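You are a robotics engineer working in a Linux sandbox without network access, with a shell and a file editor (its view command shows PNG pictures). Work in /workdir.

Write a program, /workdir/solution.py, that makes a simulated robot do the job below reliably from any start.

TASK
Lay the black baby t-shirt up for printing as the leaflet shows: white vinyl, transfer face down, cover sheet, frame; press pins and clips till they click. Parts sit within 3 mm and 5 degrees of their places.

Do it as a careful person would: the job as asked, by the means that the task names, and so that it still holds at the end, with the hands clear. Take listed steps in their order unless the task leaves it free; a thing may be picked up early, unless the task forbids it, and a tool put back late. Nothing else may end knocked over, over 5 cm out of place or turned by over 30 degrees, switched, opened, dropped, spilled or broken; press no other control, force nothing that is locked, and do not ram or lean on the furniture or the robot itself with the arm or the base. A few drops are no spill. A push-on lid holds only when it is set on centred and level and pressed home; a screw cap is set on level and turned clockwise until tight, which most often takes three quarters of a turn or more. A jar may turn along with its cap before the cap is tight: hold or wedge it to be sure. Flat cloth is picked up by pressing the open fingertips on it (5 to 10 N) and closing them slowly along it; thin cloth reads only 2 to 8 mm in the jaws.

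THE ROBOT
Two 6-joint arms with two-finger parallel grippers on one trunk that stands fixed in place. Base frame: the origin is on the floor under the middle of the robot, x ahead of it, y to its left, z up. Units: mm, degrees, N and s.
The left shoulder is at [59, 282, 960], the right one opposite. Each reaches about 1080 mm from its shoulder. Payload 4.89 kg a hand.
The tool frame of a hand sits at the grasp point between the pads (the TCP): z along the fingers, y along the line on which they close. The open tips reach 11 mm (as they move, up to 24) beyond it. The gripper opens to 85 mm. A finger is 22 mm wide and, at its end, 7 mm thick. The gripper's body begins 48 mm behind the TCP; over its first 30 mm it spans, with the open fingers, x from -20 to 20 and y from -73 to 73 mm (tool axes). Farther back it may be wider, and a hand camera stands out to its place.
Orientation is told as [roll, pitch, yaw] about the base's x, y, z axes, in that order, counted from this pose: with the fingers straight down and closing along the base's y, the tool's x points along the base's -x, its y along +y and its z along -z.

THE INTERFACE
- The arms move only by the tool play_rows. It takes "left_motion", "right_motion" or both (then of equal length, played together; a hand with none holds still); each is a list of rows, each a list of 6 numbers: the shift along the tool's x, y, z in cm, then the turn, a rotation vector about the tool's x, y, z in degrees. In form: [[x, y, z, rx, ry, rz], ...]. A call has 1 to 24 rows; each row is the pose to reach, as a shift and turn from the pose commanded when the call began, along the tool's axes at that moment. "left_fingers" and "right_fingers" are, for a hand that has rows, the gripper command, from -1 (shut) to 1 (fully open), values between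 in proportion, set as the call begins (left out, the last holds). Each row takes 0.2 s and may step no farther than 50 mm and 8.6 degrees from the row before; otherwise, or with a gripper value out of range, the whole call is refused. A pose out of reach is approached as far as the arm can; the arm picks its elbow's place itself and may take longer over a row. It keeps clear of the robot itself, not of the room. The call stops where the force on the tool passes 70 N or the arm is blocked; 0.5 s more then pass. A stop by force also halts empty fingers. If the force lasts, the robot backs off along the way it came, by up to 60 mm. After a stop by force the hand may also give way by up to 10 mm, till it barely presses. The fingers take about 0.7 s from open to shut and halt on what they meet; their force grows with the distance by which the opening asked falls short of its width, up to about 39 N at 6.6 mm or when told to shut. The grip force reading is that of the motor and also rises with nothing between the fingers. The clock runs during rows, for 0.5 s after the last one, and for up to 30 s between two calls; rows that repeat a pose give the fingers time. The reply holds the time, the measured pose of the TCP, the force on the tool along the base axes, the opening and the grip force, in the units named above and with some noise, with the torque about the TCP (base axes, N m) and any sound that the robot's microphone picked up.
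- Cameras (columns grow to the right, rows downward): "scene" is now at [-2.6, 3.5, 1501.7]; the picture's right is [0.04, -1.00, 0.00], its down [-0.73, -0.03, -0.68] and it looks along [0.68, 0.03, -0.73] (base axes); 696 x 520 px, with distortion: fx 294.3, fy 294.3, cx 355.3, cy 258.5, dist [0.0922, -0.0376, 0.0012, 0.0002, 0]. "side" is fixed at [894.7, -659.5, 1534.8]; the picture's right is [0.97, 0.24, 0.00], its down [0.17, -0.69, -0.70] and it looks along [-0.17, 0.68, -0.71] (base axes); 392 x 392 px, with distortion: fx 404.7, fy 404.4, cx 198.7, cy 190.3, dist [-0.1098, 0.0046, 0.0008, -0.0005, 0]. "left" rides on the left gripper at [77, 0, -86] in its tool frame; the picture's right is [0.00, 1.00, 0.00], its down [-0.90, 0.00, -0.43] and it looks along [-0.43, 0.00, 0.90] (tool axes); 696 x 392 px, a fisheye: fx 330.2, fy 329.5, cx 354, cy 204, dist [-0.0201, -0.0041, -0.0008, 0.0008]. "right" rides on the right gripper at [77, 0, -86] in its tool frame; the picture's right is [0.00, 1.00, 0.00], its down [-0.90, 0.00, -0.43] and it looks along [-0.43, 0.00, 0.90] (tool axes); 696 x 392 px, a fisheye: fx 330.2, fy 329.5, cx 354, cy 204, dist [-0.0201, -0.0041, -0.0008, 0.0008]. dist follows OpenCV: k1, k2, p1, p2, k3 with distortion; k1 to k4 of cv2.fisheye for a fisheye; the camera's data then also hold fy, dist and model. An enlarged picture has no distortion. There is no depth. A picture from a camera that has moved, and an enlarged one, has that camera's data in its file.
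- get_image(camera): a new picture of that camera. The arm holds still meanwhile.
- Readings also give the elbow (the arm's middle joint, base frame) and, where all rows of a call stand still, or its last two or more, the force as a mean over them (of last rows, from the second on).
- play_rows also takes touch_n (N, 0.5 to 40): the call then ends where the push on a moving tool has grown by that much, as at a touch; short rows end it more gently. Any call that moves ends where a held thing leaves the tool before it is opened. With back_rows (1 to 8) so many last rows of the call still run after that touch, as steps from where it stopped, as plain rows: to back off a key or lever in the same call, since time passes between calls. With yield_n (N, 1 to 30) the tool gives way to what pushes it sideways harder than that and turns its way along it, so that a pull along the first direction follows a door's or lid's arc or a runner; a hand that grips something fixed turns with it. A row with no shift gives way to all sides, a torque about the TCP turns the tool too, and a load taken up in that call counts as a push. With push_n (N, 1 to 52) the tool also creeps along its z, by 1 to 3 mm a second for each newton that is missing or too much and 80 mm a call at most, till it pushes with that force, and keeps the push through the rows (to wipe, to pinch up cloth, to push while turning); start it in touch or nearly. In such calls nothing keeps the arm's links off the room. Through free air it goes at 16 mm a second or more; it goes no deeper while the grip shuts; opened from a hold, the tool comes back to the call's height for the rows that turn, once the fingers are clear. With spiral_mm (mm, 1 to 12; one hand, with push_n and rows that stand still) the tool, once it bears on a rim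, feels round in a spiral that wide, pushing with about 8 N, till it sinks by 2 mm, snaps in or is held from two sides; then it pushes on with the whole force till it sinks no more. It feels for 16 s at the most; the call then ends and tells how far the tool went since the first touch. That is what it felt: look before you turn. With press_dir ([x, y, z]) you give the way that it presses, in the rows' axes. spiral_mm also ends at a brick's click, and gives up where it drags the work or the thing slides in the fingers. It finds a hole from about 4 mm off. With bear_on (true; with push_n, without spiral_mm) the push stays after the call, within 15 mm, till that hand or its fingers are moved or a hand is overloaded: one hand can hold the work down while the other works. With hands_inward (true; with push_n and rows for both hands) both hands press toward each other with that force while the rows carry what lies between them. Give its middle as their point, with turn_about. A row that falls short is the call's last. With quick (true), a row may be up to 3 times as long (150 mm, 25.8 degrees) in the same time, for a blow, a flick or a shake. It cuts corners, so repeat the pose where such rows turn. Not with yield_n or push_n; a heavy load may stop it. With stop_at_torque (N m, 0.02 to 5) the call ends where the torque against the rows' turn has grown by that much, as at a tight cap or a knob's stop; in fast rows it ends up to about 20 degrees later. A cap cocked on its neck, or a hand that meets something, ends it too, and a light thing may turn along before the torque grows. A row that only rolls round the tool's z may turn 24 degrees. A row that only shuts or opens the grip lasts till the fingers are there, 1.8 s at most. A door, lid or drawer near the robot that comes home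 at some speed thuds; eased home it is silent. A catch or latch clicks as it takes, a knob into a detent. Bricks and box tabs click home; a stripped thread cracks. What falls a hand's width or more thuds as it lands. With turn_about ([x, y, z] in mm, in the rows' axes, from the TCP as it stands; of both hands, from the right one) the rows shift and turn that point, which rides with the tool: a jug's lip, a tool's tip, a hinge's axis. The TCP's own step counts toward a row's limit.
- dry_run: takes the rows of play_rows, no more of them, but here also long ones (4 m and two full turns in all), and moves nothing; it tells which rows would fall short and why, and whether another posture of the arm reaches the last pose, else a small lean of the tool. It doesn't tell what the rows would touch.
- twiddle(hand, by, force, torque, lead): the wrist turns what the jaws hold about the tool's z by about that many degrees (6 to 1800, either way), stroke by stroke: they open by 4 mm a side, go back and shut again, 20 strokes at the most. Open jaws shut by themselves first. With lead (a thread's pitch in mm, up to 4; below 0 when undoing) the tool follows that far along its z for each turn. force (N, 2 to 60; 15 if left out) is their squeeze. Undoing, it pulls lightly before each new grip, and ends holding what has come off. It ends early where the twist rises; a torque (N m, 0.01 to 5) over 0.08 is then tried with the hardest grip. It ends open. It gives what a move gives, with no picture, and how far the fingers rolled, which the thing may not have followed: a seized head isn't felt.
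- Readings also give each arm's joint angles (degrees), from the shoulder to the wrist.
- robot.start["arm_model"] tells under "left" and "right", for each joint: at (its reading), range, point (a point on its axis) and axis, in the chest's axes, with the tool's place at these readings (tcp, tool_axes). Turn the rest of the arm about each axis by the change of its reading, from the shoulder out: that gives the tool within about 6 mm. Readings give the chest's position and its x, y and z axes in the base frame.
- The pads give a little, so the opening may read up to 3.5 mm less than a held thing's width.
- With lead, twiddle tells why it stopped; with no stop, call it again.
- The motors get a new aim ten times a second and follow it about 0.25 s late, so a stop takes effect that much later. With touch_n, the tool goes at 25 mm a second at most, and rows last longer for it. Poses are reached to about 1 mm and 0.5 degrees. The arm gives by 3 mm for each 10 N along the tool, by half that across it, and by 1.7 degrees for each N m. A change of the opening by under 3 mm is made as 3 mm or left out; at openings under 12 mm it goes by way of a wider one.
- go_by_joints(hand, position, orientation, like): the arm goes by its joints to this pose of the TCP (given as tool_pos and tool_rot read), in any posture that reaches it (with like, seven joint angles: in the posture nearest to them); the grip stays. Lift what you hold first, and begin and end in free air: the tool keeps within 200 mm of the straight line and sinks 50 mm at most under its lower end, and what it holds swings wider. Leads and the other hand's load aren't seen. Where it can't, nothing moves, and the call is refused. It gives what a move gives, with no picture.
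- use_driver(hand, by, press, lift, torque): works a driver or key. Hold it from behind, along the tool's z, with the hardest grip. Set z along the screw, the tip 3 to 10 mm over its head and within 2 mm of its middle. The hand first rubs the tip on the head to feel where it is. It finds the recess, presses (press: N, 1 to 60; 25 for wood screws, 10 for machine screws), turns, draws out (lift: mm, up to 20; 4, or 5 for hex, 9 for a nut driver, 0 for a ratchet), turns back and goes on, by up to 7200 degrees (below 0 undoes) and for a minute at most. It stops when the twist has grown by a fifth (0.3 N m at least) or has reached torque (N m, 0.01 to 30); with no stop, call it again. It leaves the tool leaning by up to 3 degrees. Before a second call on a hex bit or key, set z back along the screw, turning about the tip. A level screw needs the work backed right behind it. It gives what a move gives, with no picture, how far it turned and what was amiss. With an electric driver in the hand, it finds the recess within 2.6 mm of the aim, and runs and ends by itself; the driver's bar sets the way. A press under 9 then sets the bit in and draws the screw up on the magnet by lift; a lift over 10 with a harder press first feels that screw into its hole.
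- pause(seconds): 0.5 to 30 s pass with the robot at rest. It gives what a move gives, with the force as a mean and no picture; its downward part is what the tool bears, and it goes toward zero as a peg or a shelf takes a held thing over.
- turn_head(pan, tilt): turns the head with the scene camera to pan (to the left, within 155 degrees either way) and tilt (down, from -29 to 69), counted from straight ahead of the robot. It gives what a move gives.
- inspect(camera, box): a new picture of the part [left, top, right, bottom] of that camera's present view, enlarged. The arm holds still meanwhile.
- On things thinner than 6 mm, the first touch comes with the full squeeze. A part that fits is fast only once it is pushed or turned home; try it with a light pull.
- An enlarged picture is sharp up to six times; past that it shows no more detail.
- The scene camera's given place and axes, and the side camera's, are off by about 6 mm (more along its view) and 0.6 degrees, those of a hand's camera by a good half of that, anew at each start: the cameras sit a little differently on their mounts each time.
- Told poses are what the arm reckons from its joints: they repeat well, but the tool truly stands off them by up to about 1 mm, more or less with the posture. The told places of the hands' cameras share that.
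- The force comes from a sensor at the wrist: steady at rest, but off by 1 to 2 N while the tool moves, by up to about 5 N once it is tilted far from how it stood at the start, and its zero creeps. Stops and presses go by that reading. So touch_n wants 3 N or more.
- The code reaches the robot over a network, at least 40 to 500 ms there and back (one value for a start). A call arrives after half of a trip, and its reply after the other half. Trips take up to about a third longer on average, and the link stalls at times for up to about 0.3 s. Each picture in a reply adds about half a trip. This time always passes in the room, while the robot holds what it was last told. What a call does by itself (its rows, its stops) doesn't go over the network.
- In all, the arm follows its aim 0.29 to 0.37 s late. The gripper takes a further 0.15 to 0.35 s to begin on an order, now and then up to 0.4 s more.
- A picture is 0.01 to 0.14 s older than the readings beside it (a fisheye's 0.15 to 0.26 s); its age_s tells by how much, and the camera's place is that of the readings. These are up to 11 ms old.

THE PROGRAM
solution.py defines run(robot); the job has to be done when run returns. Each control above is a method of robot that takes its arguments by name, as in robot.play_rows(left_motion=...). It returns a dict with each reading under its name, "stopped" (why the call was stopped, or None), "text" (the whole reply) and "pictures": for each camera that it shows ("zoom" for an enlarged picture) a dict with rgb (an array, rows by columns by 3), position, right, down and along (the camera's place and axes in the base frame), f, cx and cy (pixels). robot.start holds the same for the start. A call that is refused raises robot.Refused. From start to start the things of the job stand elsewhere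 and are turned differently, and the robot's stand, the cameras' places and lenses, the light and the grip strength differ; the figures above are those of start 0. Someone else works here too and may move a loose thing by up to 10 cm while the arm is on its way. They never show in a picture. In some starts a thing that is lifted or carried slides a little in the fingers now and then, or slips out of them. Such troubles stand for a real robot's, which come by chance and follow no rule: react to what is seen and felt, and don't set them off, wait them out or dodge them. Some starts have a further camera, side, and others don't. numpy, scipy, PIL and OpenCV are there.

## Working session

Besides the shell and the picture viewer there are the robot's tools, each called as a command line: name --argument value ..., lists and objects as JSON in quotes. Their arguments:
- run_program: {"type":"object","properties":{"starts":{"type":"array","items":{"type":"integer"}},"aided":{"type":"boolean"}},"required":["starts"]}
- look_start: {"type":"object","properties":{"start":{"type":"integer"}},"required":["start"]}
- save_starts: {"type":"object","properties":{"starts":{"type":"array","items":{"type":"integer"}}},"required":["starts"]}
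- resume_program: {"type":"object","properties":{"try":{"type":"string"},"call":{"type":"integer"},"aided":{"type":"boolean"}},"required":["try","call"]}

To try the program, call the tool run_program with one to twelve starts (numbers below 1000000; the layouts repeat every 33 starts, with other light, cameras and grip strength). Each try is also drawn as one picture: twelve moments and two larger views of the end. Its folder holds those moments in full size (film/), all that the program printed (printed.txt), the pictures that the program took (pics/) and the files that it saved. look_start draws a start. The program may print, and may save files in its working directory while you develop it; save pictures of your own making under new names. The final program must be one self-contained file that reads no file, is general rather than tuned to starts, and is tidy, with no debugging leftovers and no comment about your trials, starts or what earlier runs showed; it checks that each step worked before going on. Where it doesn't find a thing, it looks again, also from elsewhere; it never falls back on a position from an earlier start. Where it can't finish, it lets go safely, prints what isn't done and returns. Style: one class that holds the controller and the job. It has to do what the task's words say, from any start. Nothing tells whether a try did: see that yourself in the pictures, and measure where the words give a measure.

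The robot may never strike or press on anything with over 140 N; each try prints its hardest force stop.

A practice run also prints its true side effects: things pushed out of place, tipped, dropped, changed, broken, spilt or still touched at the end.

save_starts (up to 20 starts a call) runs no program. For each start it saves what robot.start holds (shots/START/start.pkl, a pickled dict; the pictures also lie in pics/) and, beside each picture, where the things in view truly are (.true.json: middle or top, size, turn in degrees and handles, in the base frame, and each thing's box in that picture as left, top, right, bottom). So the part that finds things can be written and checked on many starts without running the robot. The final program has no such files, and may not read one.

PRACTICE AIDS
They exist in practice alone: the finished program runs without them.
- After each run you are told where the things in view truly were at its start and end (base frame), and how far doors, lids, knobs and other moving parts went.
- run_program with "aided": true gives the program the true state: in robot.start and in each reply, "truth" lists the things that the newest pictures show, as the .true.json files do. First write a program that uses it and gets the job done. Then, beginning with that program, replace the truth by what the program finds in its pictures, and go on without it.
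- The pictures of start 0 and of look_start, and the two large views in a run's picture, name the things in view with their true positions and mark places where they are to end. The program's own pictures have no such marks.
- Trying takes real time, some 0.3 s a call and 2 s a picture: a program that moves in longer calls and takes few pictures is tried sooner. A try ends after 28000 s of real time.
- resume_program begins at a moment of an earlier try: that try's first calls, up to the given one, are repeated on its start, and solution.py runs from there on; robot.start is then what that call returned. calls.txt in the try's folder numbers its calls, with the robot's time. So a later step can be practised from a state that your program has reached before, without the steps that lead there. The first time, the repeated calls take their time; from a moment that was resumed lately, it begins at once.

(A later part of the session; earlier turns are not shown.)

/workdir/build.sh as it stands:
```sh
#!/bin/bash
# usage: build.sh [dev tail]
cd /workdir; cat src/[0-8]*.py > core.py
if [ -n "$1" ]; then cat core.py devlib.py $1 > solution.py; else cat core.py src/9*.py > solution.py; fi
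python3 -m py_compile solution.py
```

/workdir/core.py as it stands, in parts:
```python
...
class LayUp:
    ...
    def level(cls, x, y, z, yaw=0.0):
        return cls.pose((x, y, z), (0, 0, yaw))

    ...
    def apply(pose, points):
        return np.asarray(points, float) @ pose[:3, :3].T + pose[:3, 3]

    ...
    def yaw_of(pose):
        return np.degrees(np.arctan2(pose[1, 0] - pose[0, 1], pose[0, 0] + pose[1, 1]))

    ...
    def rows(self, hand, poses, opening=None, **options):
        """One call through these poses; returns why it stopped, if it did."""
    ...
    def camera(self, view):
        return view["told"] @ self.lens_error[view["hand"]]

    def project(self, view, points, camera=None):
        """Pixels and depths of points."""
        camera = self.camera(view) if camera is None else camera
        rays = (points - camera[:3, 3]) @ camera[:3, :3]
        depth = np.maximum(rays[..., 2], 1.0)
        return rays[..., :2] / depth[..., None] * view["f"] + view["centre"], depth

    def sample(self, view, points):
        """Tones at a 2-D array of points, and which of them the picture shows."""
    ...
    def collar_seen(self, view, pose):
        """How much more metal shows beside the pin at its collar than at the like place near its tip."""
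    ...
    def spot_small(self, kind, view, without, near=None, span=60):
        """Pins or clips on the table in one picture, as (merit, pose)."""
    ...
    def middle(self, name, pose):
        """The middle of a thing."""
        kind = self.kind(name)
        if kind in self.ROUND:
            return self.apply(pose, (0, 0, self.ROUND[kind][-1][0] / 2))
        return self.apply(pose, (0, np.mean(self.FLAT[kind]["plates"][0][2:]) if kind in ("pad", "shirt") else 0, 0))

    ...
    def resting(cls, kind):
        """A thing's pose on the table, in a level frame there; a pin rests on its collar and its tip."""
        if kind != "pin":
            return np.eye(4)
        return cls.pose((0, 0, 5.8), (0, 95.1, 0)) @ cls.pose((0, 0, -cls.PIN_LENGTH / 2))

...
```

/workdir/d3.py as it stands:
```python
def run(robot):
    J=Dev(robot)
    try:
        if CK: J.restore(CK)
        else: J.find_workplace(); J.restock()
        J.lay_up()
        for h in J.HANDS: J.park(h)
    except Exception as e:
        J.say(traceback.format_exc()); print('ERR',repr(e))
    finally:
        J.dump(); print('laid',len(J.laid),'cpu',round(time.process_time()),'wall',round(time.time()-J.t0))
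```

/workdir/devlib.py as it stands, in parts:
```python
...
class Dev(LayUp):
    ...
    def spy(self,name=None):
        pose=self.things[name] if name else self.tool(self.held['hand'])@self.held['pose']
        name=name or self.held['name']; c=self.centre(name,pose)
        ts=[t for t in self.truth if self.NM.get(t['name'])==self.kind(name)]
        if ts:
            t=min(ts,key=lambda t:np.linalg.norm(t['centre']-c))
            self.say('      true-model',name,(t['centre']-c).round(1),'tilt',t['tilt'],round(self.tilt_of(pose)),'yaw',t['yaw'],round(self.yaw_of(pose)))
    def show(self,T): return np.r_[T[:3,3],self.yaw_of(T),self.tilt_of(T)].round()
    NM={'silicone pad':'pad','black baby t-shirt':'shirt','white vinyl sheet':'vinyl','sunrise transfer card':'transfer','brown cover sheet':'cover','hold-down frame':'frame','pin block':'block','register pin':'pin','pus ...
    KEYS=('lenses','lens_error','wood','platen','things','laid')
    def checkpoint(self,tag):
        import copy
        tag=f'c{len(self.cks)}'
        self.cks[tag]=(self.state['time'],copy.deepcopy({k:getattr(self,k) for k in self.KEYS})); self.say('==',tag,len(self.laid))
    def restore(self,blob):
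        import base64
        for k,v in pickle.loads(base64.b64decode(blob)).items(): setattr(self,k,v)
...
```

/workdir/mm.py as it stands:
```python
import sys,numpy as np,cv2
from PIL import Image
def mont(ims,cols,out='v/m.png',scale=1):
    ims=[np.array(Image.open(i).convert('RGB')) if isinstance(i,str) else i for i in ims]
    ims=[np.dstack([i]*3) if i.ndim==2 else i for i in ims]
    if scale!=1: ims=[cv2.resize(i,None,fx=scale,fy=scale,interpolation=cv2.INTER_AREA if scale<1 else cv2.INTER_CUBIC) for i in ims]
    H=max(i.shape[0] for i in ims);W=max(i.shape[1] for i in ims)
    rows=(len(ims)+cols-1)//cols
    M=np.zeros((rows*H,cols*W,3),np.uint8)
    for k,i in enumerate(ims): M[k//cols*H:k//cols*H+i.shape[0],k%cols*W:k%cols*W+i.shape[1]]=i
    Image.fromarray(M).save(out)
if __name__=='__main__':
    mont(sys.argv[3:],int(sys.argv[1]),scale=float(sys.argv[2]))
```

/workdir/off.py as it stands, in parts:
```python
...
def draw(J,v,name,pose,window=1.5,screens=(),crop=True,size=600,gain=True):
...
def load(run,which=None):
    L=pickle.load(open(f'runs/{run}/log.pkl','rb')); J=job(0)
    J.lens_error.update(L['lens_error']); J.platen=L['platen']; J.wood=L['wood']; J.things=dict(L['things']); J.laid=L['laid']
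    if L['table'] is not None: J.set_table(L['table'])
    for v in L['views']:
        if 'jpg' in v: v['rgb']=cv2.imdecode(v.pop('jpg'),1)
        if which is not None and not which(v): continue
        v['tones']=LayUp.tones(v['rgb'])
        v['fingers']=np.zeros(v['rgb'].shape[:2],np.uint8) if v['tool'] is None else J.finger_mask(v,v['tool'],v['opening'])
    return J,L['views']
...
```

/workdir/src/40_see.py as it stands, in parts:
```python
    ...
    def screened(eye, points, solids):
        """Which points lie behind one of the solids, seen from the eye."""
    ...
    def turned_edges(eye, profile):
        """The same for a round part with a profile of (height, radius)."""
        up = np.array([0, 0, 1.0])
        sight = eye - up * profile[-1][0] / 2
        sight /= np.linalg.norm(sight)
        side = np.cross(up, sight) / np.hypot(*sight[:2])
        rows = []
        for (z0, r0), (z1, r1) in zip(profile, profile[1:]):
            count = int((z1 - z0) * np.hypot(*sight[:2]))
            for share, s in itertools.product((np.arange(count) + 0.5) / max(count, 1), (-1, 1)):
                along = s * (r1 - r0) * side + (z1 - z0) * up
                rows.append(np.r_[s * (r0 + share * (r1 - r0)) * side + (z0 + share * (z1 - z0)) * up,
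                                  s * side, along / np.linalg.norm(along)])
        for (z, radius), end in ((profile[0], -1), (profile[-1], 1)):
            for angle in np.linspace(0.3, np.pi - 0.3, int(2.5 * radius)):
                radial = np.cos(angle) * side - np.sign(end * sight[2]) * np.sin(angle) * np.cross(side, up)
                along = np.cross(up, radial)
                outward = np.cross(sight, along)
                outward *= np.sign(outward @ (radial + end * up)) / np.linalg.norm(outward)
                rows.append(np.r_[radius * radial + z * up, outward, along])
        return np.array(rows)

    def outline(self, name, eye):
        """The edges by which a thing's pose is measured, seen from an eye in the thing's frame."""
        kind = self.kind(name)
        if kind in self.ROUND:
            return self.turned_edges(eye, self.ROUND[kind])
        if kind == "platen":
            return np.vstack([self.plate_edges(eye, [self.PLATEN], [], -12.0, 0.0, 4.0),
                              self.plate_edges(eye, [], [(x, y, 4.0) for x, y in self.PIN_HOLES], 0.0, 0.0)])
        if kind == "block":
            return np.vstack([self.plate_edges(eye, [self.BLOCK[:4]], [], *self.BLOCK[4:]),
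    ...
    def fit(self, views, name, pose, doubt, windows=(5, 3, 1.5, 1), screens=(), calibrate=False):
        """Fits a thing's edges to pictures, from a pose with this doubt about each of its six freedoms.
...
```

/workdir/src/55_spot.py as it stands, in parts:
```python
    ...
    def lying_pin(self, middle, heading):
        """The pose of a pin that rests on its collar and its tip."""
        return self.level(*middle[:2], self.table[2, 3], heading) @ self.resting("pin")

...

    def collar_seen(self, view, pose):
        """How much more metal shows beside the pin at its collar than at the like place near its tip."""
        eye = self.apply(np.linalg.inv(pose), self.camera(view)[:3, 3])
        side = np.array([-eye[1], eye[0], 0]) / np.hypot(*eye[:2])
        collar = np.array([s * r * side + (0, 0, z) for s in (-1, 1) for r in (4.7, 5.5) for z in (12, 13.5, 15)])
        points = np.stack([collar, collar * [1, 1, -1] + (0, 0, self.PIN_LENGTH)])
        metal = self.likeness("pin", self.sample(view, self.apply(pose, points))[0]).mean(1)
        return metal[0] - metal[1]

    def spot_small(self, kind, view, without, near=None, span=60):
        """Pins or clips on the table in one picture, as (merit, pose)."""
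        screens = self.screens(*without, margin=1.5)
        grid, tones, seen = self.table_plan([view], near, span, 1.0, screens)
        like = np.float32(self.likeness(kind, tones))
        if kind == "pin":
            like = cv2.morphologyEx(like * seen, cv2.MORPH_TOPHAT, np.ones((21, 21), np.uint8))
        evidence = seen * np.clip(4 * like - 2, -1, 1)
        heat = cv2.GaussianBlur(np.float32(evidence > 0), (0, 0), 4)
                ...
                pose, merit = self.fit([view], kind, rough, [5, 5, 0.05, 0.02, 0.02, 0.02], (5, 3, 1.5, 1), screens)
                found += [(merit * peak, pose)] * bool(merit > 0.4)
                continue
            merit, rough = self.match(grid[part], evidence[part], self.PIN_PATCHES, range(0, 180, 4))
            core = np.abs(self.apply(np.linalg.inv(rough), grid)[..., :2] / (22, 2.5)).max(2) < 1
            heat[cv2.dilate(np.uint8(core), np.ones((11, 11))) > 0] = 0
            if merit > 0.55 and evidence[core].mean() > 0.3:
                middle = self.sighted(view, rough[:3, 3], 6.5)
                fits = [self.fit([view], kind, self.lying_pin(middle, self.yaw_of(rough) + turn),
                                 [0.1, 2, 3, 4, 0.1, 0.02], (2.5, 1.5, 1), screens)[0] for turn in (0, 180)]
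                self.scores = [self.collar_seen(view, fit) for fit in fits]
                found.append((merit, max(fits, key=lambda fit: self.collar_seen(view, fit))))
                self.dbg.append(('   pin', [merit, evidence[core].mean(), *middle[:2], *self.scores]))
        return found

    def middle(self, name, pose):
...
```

View /workdir/v/m.png

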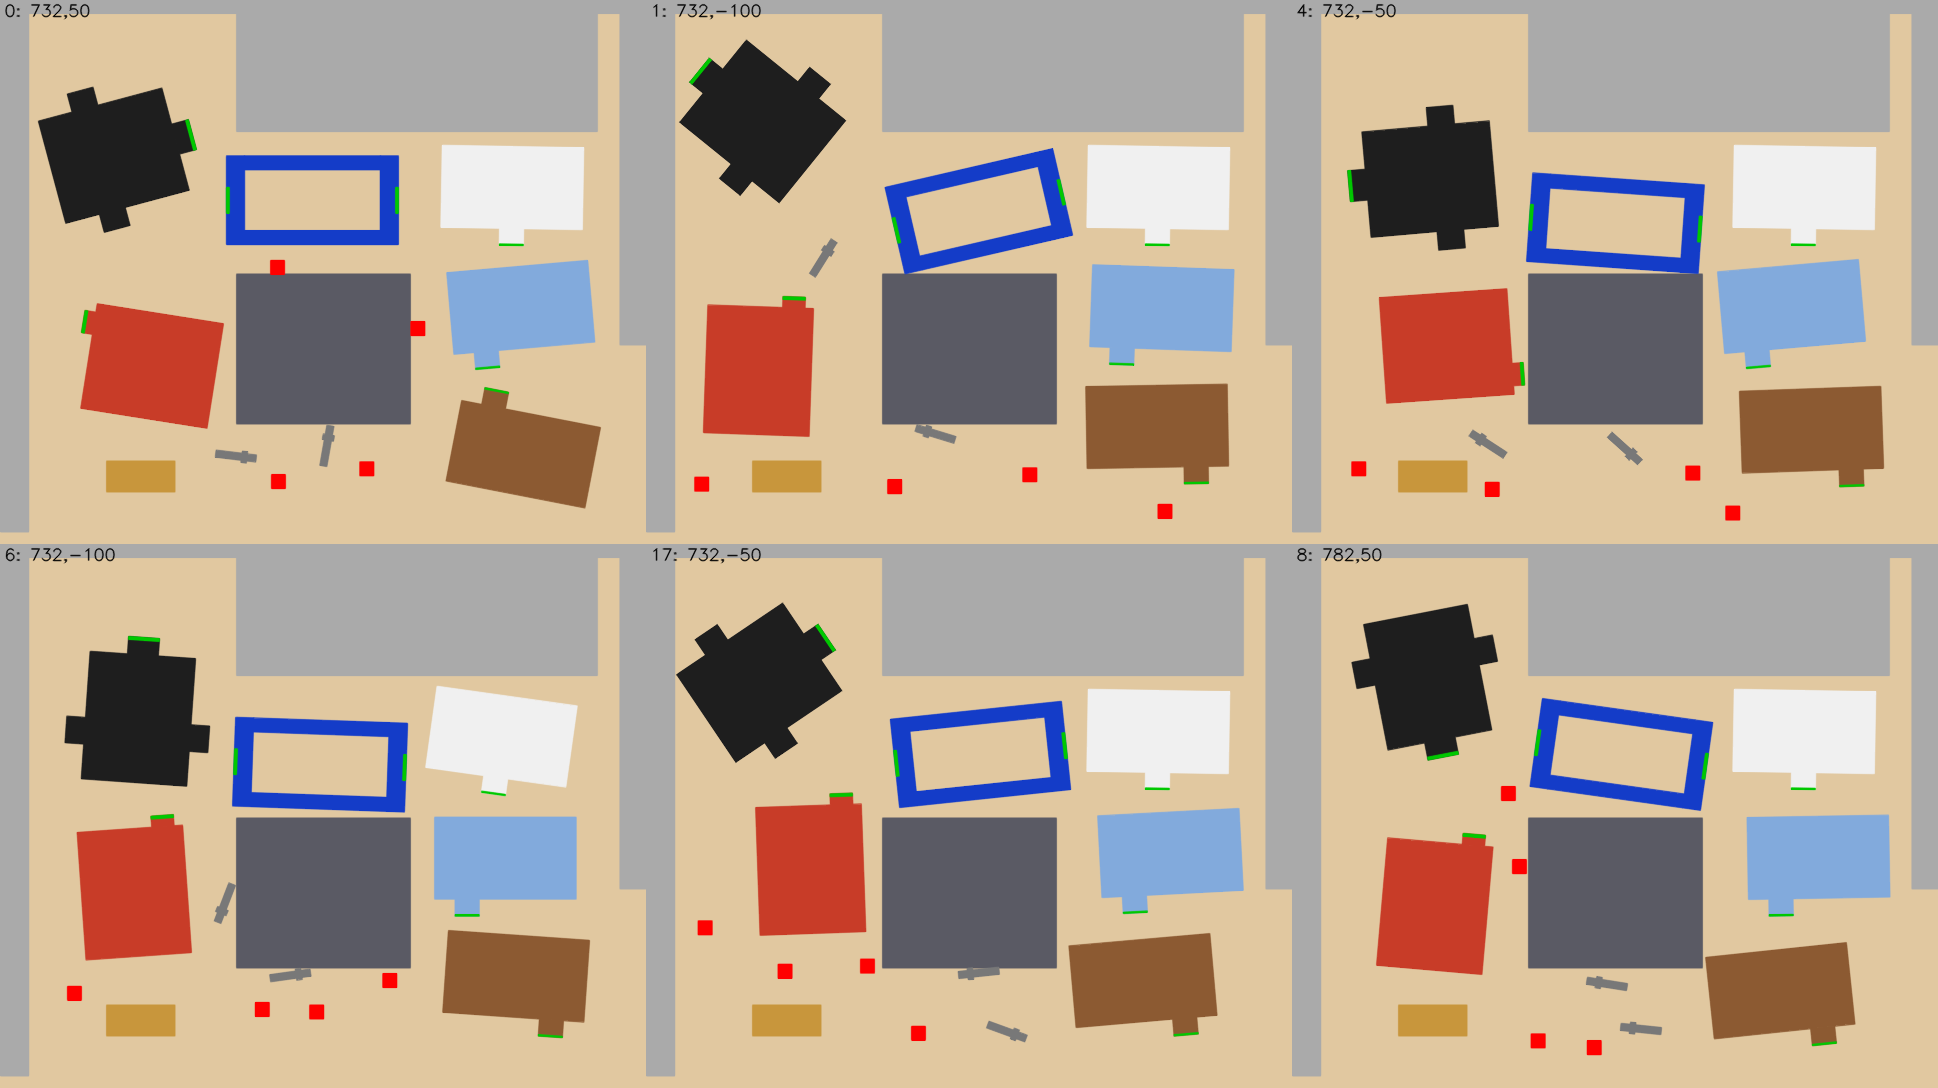

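```bash
cd /workdir; cat > t7.py <<'E'
from off import *
import sys
def notch(J,view,pose):
    eye=J.apply(np.linalg.inv(pose),J.camera(view)[:3,3]); side=np.array([-eye[1],eye[0],0])/np.hypot(*eye[:2])
    toward=np.r_[eye[:2],0]/np.hypot(*eye[:2])
    r,z=np.meshgrid(np.arange(-6.5,6.6,.5),np.arange(0,47.1,.5))
    pts=r[...,None]*side+z[...,None]*np.array([0,0,1.])
    t,seen=J.sample(view,J.apply(pose,pts))
    t=cv2.blur(t,(3,1))
    g=np.linalg.norm(t[2:]-t[:-2],axis=2); zz=z[1:-1,0]
    prof=g.mean(1)
    return prof[(zz>8)&(zz<19)].mean(), prof[(zz>28)&(zz<39)].mean()
ims=[]
for r in range(33,41):
    J,V=load(f'023_start{r}',lambda v:'locate' in v['tag'] and 'survey' not in v['tag'] and 1<=len(v['laid'])<3)
    last=None;k=0
    for v in V:
        if 'tones' not in v: continue
        J.things=dict(v['things']); J.lens_error=v['lens_error']; J.laid=v['laid']
        c=J.camera(v)
        names=[n for n in J.things if 'pin' in n and n not in v['laid']]
        n=min(names,key=lambda n:np.linalg.norm(J.project(v,J.middle(n,J.things[n]))[0]-348))
        near=J.middle(n,J.things[n])
        if np.linalg.norm(J.project(v,near)[0]-348)>100: continue
        k=k+1 if last is not None and np.linalg.norm(near-last)<10 else 0; last=near
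        if k>2: continue
        f=J.spot_small('pin',v,(n,),near,40)
        if not f: print(r,v['n'],'none'); continue
        m,p=max(f,key=lambda x:x[0]); mid=J.middle(n,p)
        t=min([t for t in v['truth'] if t['name']=='register pin'],key=lambda t:np.linalg.norm(t['centre']-mid))
        a,b=notch(J,v,p)
        print(r,v['n'],n,'merit',round(m,2),'collar',round(J.collar_seen(v,p),2),'notch',round(a,3),round(b,3),round(a/b,1),'err',(t['centre']-mid).round(1))
        im=draw(J,v,n,p,size=240); cv2.putText(im,f"{r}/{v['n']}",(3,14),0,.5,(0,0,0),1); ims.append(im)
mont(ims,8)
E
python3 t7.py
```

```text
34 106 pin 1 merit 0.9 collar 0.56 notch 0.05 0.032 1.5 err [-0.8 -0.9  0.3]
34 139 pin 2 merit 0.8 collar 0.81 notch 0.082 0.019 4.4 err [-0.4  0.8  0.2]
34 154 none
34 171 pin 2 merit 0.78 collar 1.16 notch 0.091 0.019 4.9 err [-0.5  0.2  0.3]
34 186 none
34 203 pin 2 merit 0.78 collar 1.19 notch 0.095 0.018 5.4 err [-0.4  0.2  0.3]
34 217 none
34 234 pin 2 merit 0.75 collar 1.44 notch 0.077 0.02 3.8 err [-0.5  0.5  0.3]
34 251 none
34 268 pin 2 merit 0.68 collar 1.64 notch 0.062 0.02 3.1 err [-0.3 -0.5  0.3]
34 283 none
34 300 pin 2 merit 0.8 collar 1.78 notch 0.096 0.02 4.9 err [ 0.5 -0.2  0.2]
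34 315 none
34 332 pin 2 merit 0.77 collar 1.65 notch 0.08 0.019 4.2 err [-0.3  0.3  0.3]
34 349 none
34 366 pin 2 merit 0.63 collar 1.62 notch 0.053 0.028 1.9 err [0.1 0.  0.2]
34 385 pin 2 merit 0.72 collar 1.3 notch 0.085 0.028 3.1 err [ 1.1 -0.3  0.2]
34 400 none
34 417 pin 2 merit 0.73 collar 2.07 notch 0.075 0.019 3.8 err [-0.2  0.5  0.3]
34 431 none
34 448 pin 2 merit 0.74 collar 2.01 notch 0.07 0.02 3.4 err [-0.1 -0.4  0.3]
34 467 pin 2 merit 0.77 collar 1.76 notch 0.107 0.025 4.3 err [ 0.4 -0.6  0.2]
34 486 pin 2 merit 0.76 collar 1.74 notch 0.108 0.022 4.9 err [-0.6 -0.7  0.3]
35 81 pin 1 merit 0.85 collar 0.52 notch 0.051 0.013 3.9 err [-0.2  0.8  0.1]
35 116 pin 2 merit 0.7 collar 1.23 notch 0.081 0.031 2.6 err [ 0.1 -0.8  0.2]
36 83 pin 2 merit 0.85 collar 0.34 notch 0.064 0.022 2.9 err [-0.4  0.2 -0.1]
36 86 pin 2 merit 0.83 collar 0.34 notch 0.083 0.02 4.1 err [-0.1  1.2 -0. ]
36 88 pin 2 merit 0.83 collar 0.23 notch 0.061 0.027 2.3 err [-0.8  0.1 -0. ]
36 146 pin 2 merit 0.78 collar 0.31 notch 0.067 0.023 2.9 err [-0.5  1.4 -0.1]
36 148 pin 2 merit 0.8 collar 0.26 notch 0.073 0.027 2.7 err [-0.6  0.  -0.1]
36 150 pin 2 merit 0.88 collar 0.27 notch 0.076 0.021 3.6 err [ 0.5 -0.4  0. ]
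37 409 pin 2 merit 0.84 collar 0.87 notch 0.082 0.026 3.1 err [0.2 0.3 0.2]
37 440 pin 1 merit 0.85 collar 0.58 notch 0.072 0.025 2.9 err [0.1 0.1 0.2]
37 459 pin 1 merit 0.92 collar 1.8 notch 0.091 0.021 4.3 err [-0.2 -1.7  0.2]
38 82 pin 2 merit 0.87 collar 1.09 notch 0.095 0.019 5.0 err [ 0.3 -0.8 -0.3]
38 121 pin 1 merit 0.92 collar 1.28 notch 0.087 0.018 4.7 err [-0.7 -0.8 -0.2]
38 143 pin 1 merit 0.9 collar 0.42 notch 0.075 0.022 3.4 err [ 0.1 -0.2 -0.2]
39 82 pin 1 merit 0.7 collar 0.07 notch 0.069 0.025 2.7 err [-1.  -0.9 -1.1]
39 85 pin 1 merit 0.58 collar 0.64 notch 0.036 0.122 0.3 err [ 1.3  0.5 -1.3]
39 111 pin 1 merit 0.68 collar 0.13 notch 0.072 0.028 2.6 err [ 0.4 -0.3 -1.1]
39 132 pin 1 merit 0.72 collar 0.78 notch 0.099 0.035 2.9 err [ 1.6 -0.2 -1.2]
39 155 pin 1 merit 0.88 collar 1.08 notch 0.08 0.025 3.3 err [-1.6 -0.  -1.1]
39 197 pin 2 merit 0.68 collar 0.15 notch 0.027 0.078 0.3 err [ 0.8 -0.3 -1.3]
39 200 pin 2 merit 0.71 collar 0.23 notch 0.026 0.068 0.4 err [ 3.4 -2.7 -1.1]
39 202 pin 2 merit 0.68 collar 0.29 notch 0.028 0.057 0.5 err [ 2.4  0.1 -1.2]
39 241 pin 2 merit 0.78 collar 0.39 notch 0.084 0.026 3.2 err [-0.1 -0.6 -1.1]
40 84 pin 1 merit 0.83 collar 0.53 notch 0.074 0.027 2.7 err [ 0.2  0.2 -0.3]
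40 122 pin 2 merit 0.78 collar 0.42 notch 0.063 0.023 2.7 err [-0.1  1.1 -0.3]
40 145 pin 2 merit 0.79 collar 0.42 notch 0.06 0.023 2.6 err [-0.3  1.2 -0.3]
40 168 pin 2 merit 0.81 collar 0.43 notch 0.06 0.022 2.7 err [-0.7  0.9 -0.3]
```

View /workdir/v/m.png

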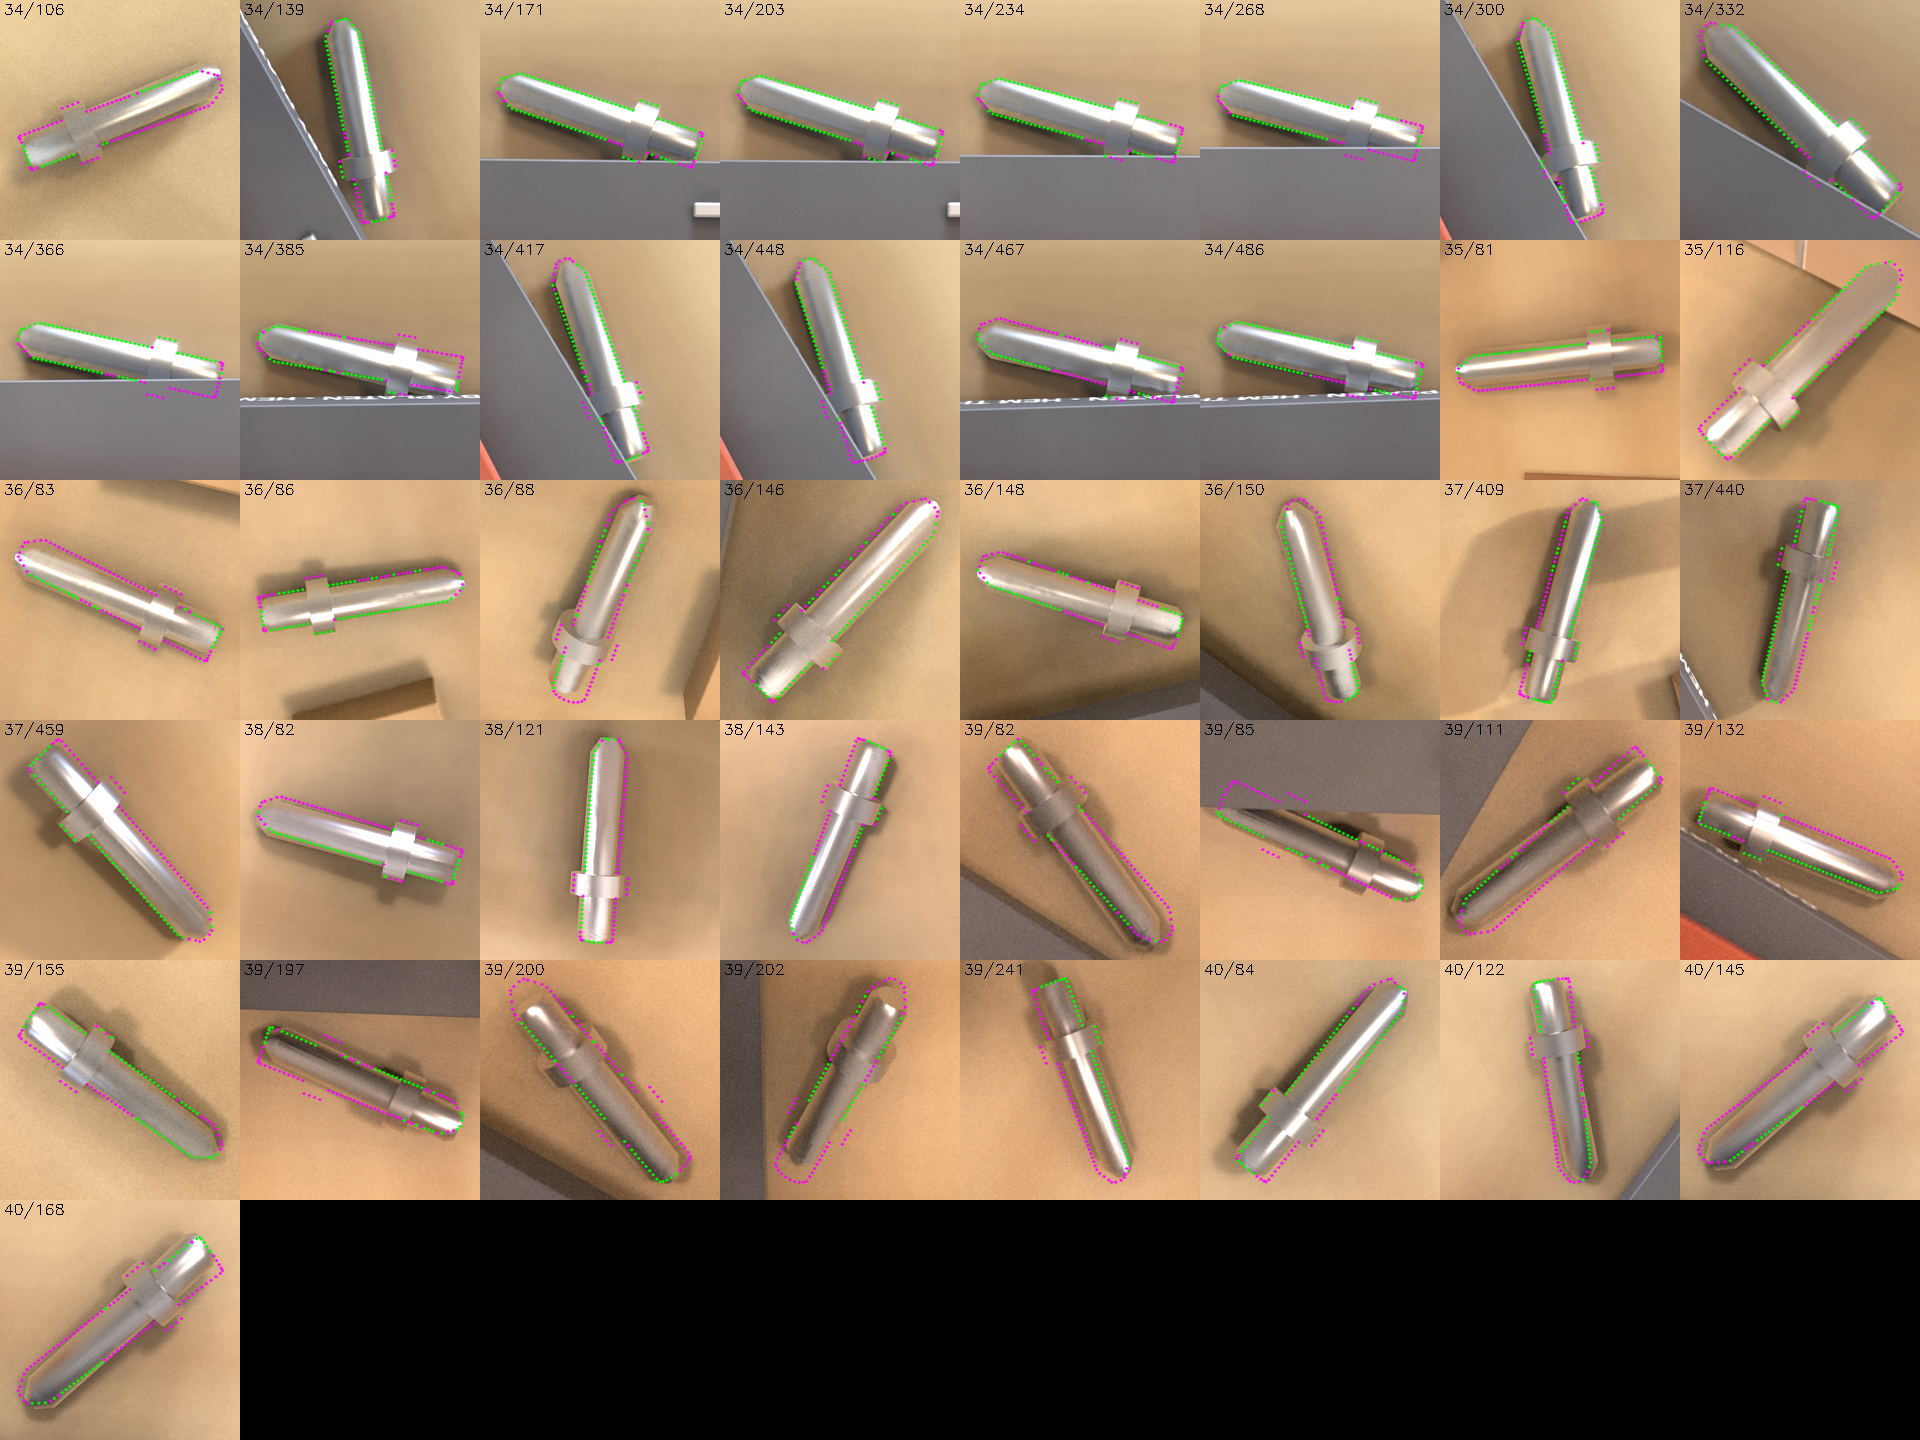

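```bash
cd /workdir; python3 - <<'E'
s=open('src/40_see.py').read()
s=s.replace('''                rows.append(np.r_[radius * radial + z * up, outward, along])
        return np.array(rows)
''','''                rows.append(np.r_[radius * radial + z * up, outward, along])
        return np.array(rows)

    @staticmethod
    def collar_edges(eye, profile):
        """The same for the near half of each step in such a profile."""
        toward = np.arctan2(eye[1], eye[0]) + np.linspace(-1.2, 1.2, 15)
        ring = np.c_[np.cos(toward), np.sin(toward), 0 * toward]
        return np.vstack([np.c_[max(r0, r1) * ring + (0, 0, z0), np.tile((0, 0, np.sign(r0 - r1)), (len(ring), 1)),
                                np.cross((0, 0, 1), ring)]
                          for (z0, r0), (z1, r1) in zip(profile, profile[1:]) if z0 == z1])
''')
open('src/40_see.py','w').write(s)
s=open('src/55_spot.py').read()
old=s[s.index('    def collar_seen'):s.index('    def spot_small')]
new='''    def pin_scores(self, view, poses, screens):
        """For each of some like poses of a pin, the share of its outline that is an edge with calm beyond it."""
        eye = self.camera(view)[:3, 3]
        middle = poses[len(poses) // 2]
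        own_eye = self.apply(np.linalg.inv(middle), eye)
        edges = np.vstack([self.outline("pin", own_eye), self.collar_edges(own_eye, self.ROUND["pin"])])
        edges = edges[~self.screened(eye, self.apply(middle, edges[:, :3]), screens)]
        if len(edges) < 30:
            return np.zeros(len(poses))
        samples = []
        for offset in (-0.3, 0.3, 0.9, 1.5):
            points = np.einsum("nij,kj->nki", poses[:, :3, :3], edges[:, :3] + offset * edges[:, 3:6])
            samples.append(self.sample(view, points + poses[:, None, :3, 3]))
        edge, beyond = (np.linalg.norm(samples[i][0] - samples[i + 1][0], axis=2) for i in (0, 2))
        seen = samples[0][1] & samples[3][1]
        return np.sum(seen * (edge - beyond) / (edge + beyond + 0.04), axis=1) / np.maximum(seen.sum(1), 60)

    def fit_pin(self, view, pose, screens):
        """Fits a lying pin to a picture; returns its pose and its score."""
        lying = self.resting("pin")
        for spans, counts in (((4.2, 3, 6), (13, 13, 9)), ((0.8, 0.6, 1.6), (7, 7, 7))):
            moves = [self.level(along, aside, 0, turn) for along, aside, turn in itertools.product(
                *[np.linspace(-span, span, count) for span, count in zip(spans, counts)])]
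            poses = pose @ np.linalg.inv(lying) @ np.array(moves) @ lying
            scores = self.pin_scores(view, poses, screens)
            pose = poses[scores.argmax()]
        return pose, scores.max()

    def collar_seen(self, view, pose):
        """How much more the pin's look changes along it at its collar than at the like place near its tip."""
        eye = self.apply(np.linalg.inv(pose), self.camera(view)[:3, 3])
        side = np.array([-eye[1], eye[0], 0]) / np.hypot(*eye[:2])
        aside, along = np.meshgrid(np.arange(-6.5, 6.6, 0.5), np.arange(7.5, 19.6, 0.5))
        changes = []
        for station in (along, self.PIN_LENGTH - along):
            tones, seen = self.sample(view, self.apply(pose, aside[..., None] * side + station[..., None] * [0, 0, 1]))
            tones = cv2.blur(tones, (3, 1))
            changes.append(np.mean(np.linalg.norm(tones[2:] - tones[:-2], axis=2) * seen[2:] * seen[:-2]))
        return changes[0] / (changes[1] + 0.002)

'''
s=s.replace(old,new)
old=s[s.index('                fits = [self.fit([view], kind, self.lying_pin'):s.index('        return found\n')]
new='''                fits = [self.fit_pin(view, self.lying_pin(middle, self.yaw_of(rough) + turn), screens) for turn in (0, 180)]
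                self.scores = [(fit[1], self.collar_seen(view, fit[0])) for fit in fits]
                found.append((merit, max(fits, key=lambda fit: fit[1] * self.collar_seen(view, fit[0]))[0]))
'''
s=s.replace(old,new)
open('src/55_spot.py','w').write(s)
s=open('t7.py').read()
s=s.replace("a,b=notch(J,v,p)","").replace("""'collar',round(J.collar_seen(v,p),2),'notch',round(a,3),round(b,3),round(a/b,1)""","np.array(J.scores).ravel()").replace("print(r,v['n'],'none'); ","")
open('t7.py','w').write(s)
E
./build.sh d3.py; time python3 t7.py
```

```text
34 106 pin 1 merit 0.9 [0.39 1.66 0.23 0.58] err [ 0.1 -0.6  0.3]
34 139 pin 2 merit 0.8 [0.32 0.22 0.62 3.94] err [-0.3  0.5  0.3]
34 171 pin 2 merit 0.78 [0.35 0.25 0.68 4.33] err [-0.5 -0.   0.3]
34 203 pin 2 merit 0.78 [0.36 0.25 0.67 4.68] err [-0.4 -0.3  0.3]
34 234 pin 2 merit 0.75 [0.35 0.39 0.69 3.31] err [-0.7  0.2  0.3]
34 268 pin 2 merit 0.68 [0.37 0.7  0.67 2.77] err [-0.4 -0.6  0.3]
34 300 pin 2 merit 0.8 [0.29 0.21 0.64 4.2 ] err [ 0.6 -0.4  0.3]
34 332 pin 2 merit 0.77 [0.31 0.25 0.63 3.7 ] err [-0.3 -0.5  0.3]
34 366 pin 2 merit 0.63 [0.35 1.16 0.67 1.64] err [ 0.  -0.2  0.3]
34 385 pin 2 merit 0.72 [0.32 0.27 0.65 4.07] err [ 0.2 -0.4  0.3]
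34 417 pin 2 merit 0.73 [0.31 0.3  0.61 3.34] err [-0.4 -0.5  0.3]
34 448 pin 2 merit 0.74 [0.29 0.31 0.6  2.95] err [-0.2 -0.5  0.3]
34 467 pin 2 merit 0.77 [0.3  0.3  0.65 3.94] err [-0.  -0.8  0.3]
34 486 pin 2 merit 0.76 [0.31 0.27 0.66 4.03] err [-0.2 -0.5  0.3]
35 81 pin 1 merit 0.85 [0.21 0.28 0.42 3.2 ] err [-0.  -0.6 -0. ]
35 116 pin 2 merit 0.7 [0.57 2.5  0.35 0.36] err [-0.1 -0.4 -0. ]
36 83 pin 2 merit 0.85 [0.38 2.72 0.26 0.31] err [ 0.1  1.6 -0.1]
36 86 pin 2 merit 0.83 [0.6  3.55 0.35 0.25] err [ 0.   0.7 -0.1]
36 88 pin 2 merit 0.83 [0.49 3.26 0.28 0.26] err [ 0.5  0.4 -0.1]
36 146 pin 2 merit 0.78 [0.57 2.55 0.34 0.35] err [-0.3  0.6 -0.1]
36 148 pin 2 merit 0.8 [0.55 2.7  0.31 0.33] err [-0.5 -0.2 -0.1]
36 150 pin 2 merit 0.88 [0.34 3.86 0.2  0.2 ] err [ 0.4 -0.3 -0.1]
37 409 pin 2 merit 0.84 [0.3  0.35 0.53 2.62] err [ 0.7 -0.2  0.1]
37 440 pin 1 merit 0.85 [0.43 2.58 0.23 0.35] err [ 0.5 -0.1  0.1]
37 459 pin 1 merit 0.92 [0.54 3.78 0.29 0.25] err [-0.5 -1.5  0.1]
38 82 pin 2 merit 0.87 [0.32 0.22 0.61 4.12] err [-0.5 -0.5 -0.3]
38 121 pin 1 merit 0.92 [0.65 4.04 0.34 0.21] err [ 0.2 -0.6 -0.3]
38 143 pin 1 merit 0.9 [0.29 0.21 0.49 3.5 ] err [ 0.2 -1.  -0.3]
39 82 pin 1 merit 0.7 [0.23 0.33 0.34 2.58] err [-0.8 -1.  -1.2]
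39 85 pin 1 merit 0.58 [0.39 0.37 0.58 3.04] err [-0.2  0.4 -1.2]
39 111 pin 1 merit 0.68 [0.25 0.35 0.34 2.56] err [ 0.7 -0.1 -1.2]
39 132 pin 1 merit 0.72 [0.33 2.76 0.2  0.3 ] err [-0.8 -0.4 -1.2]
39 155 pin 1 merit 0.88 [0.27 0.3  0.46 3.09] err [-2.2 -0.4 -1.2]
39 197 pin 2 merit 0.68 [0.23 0.36 0.43 2.58] err [ 0.5 -0.2 -1.2]
39 200 pin 2 merit 0.71 [0.18 0.36 0.33 2.63] err [ 0.9 -0.5 -1.2]
39 202 pin 2 merit 0.68 [0.27 0.35 0.42 2.03] err [ 1.9 -0.  -1.2]
39 241 pin 2 merit 0.78 [0.32 3.16 0.22 0.29] err [-0.7 -0.7 -1.2]
40 84 pin 1 merit 0.83 [0.28 0.28 0.47 3.02] err [ 0.1  0.2 -0.4]
40 122 pin 2 merit 0.78 [0.22 0.34 0.38 2.59] err [-0.1  0.7 -0.4]
40 145 pin 2 merit 0.79 [0.28 0.39 0.45 2.36] err [-0.3  0.8 -0.4]
40 168 pin 2 merit 0.81 [0.26 0.33 0.44 2.57] err [-0.3  0.7 -0.4]
real	0m43.717s
user	0m43.206s
sys	0m1.255s
```

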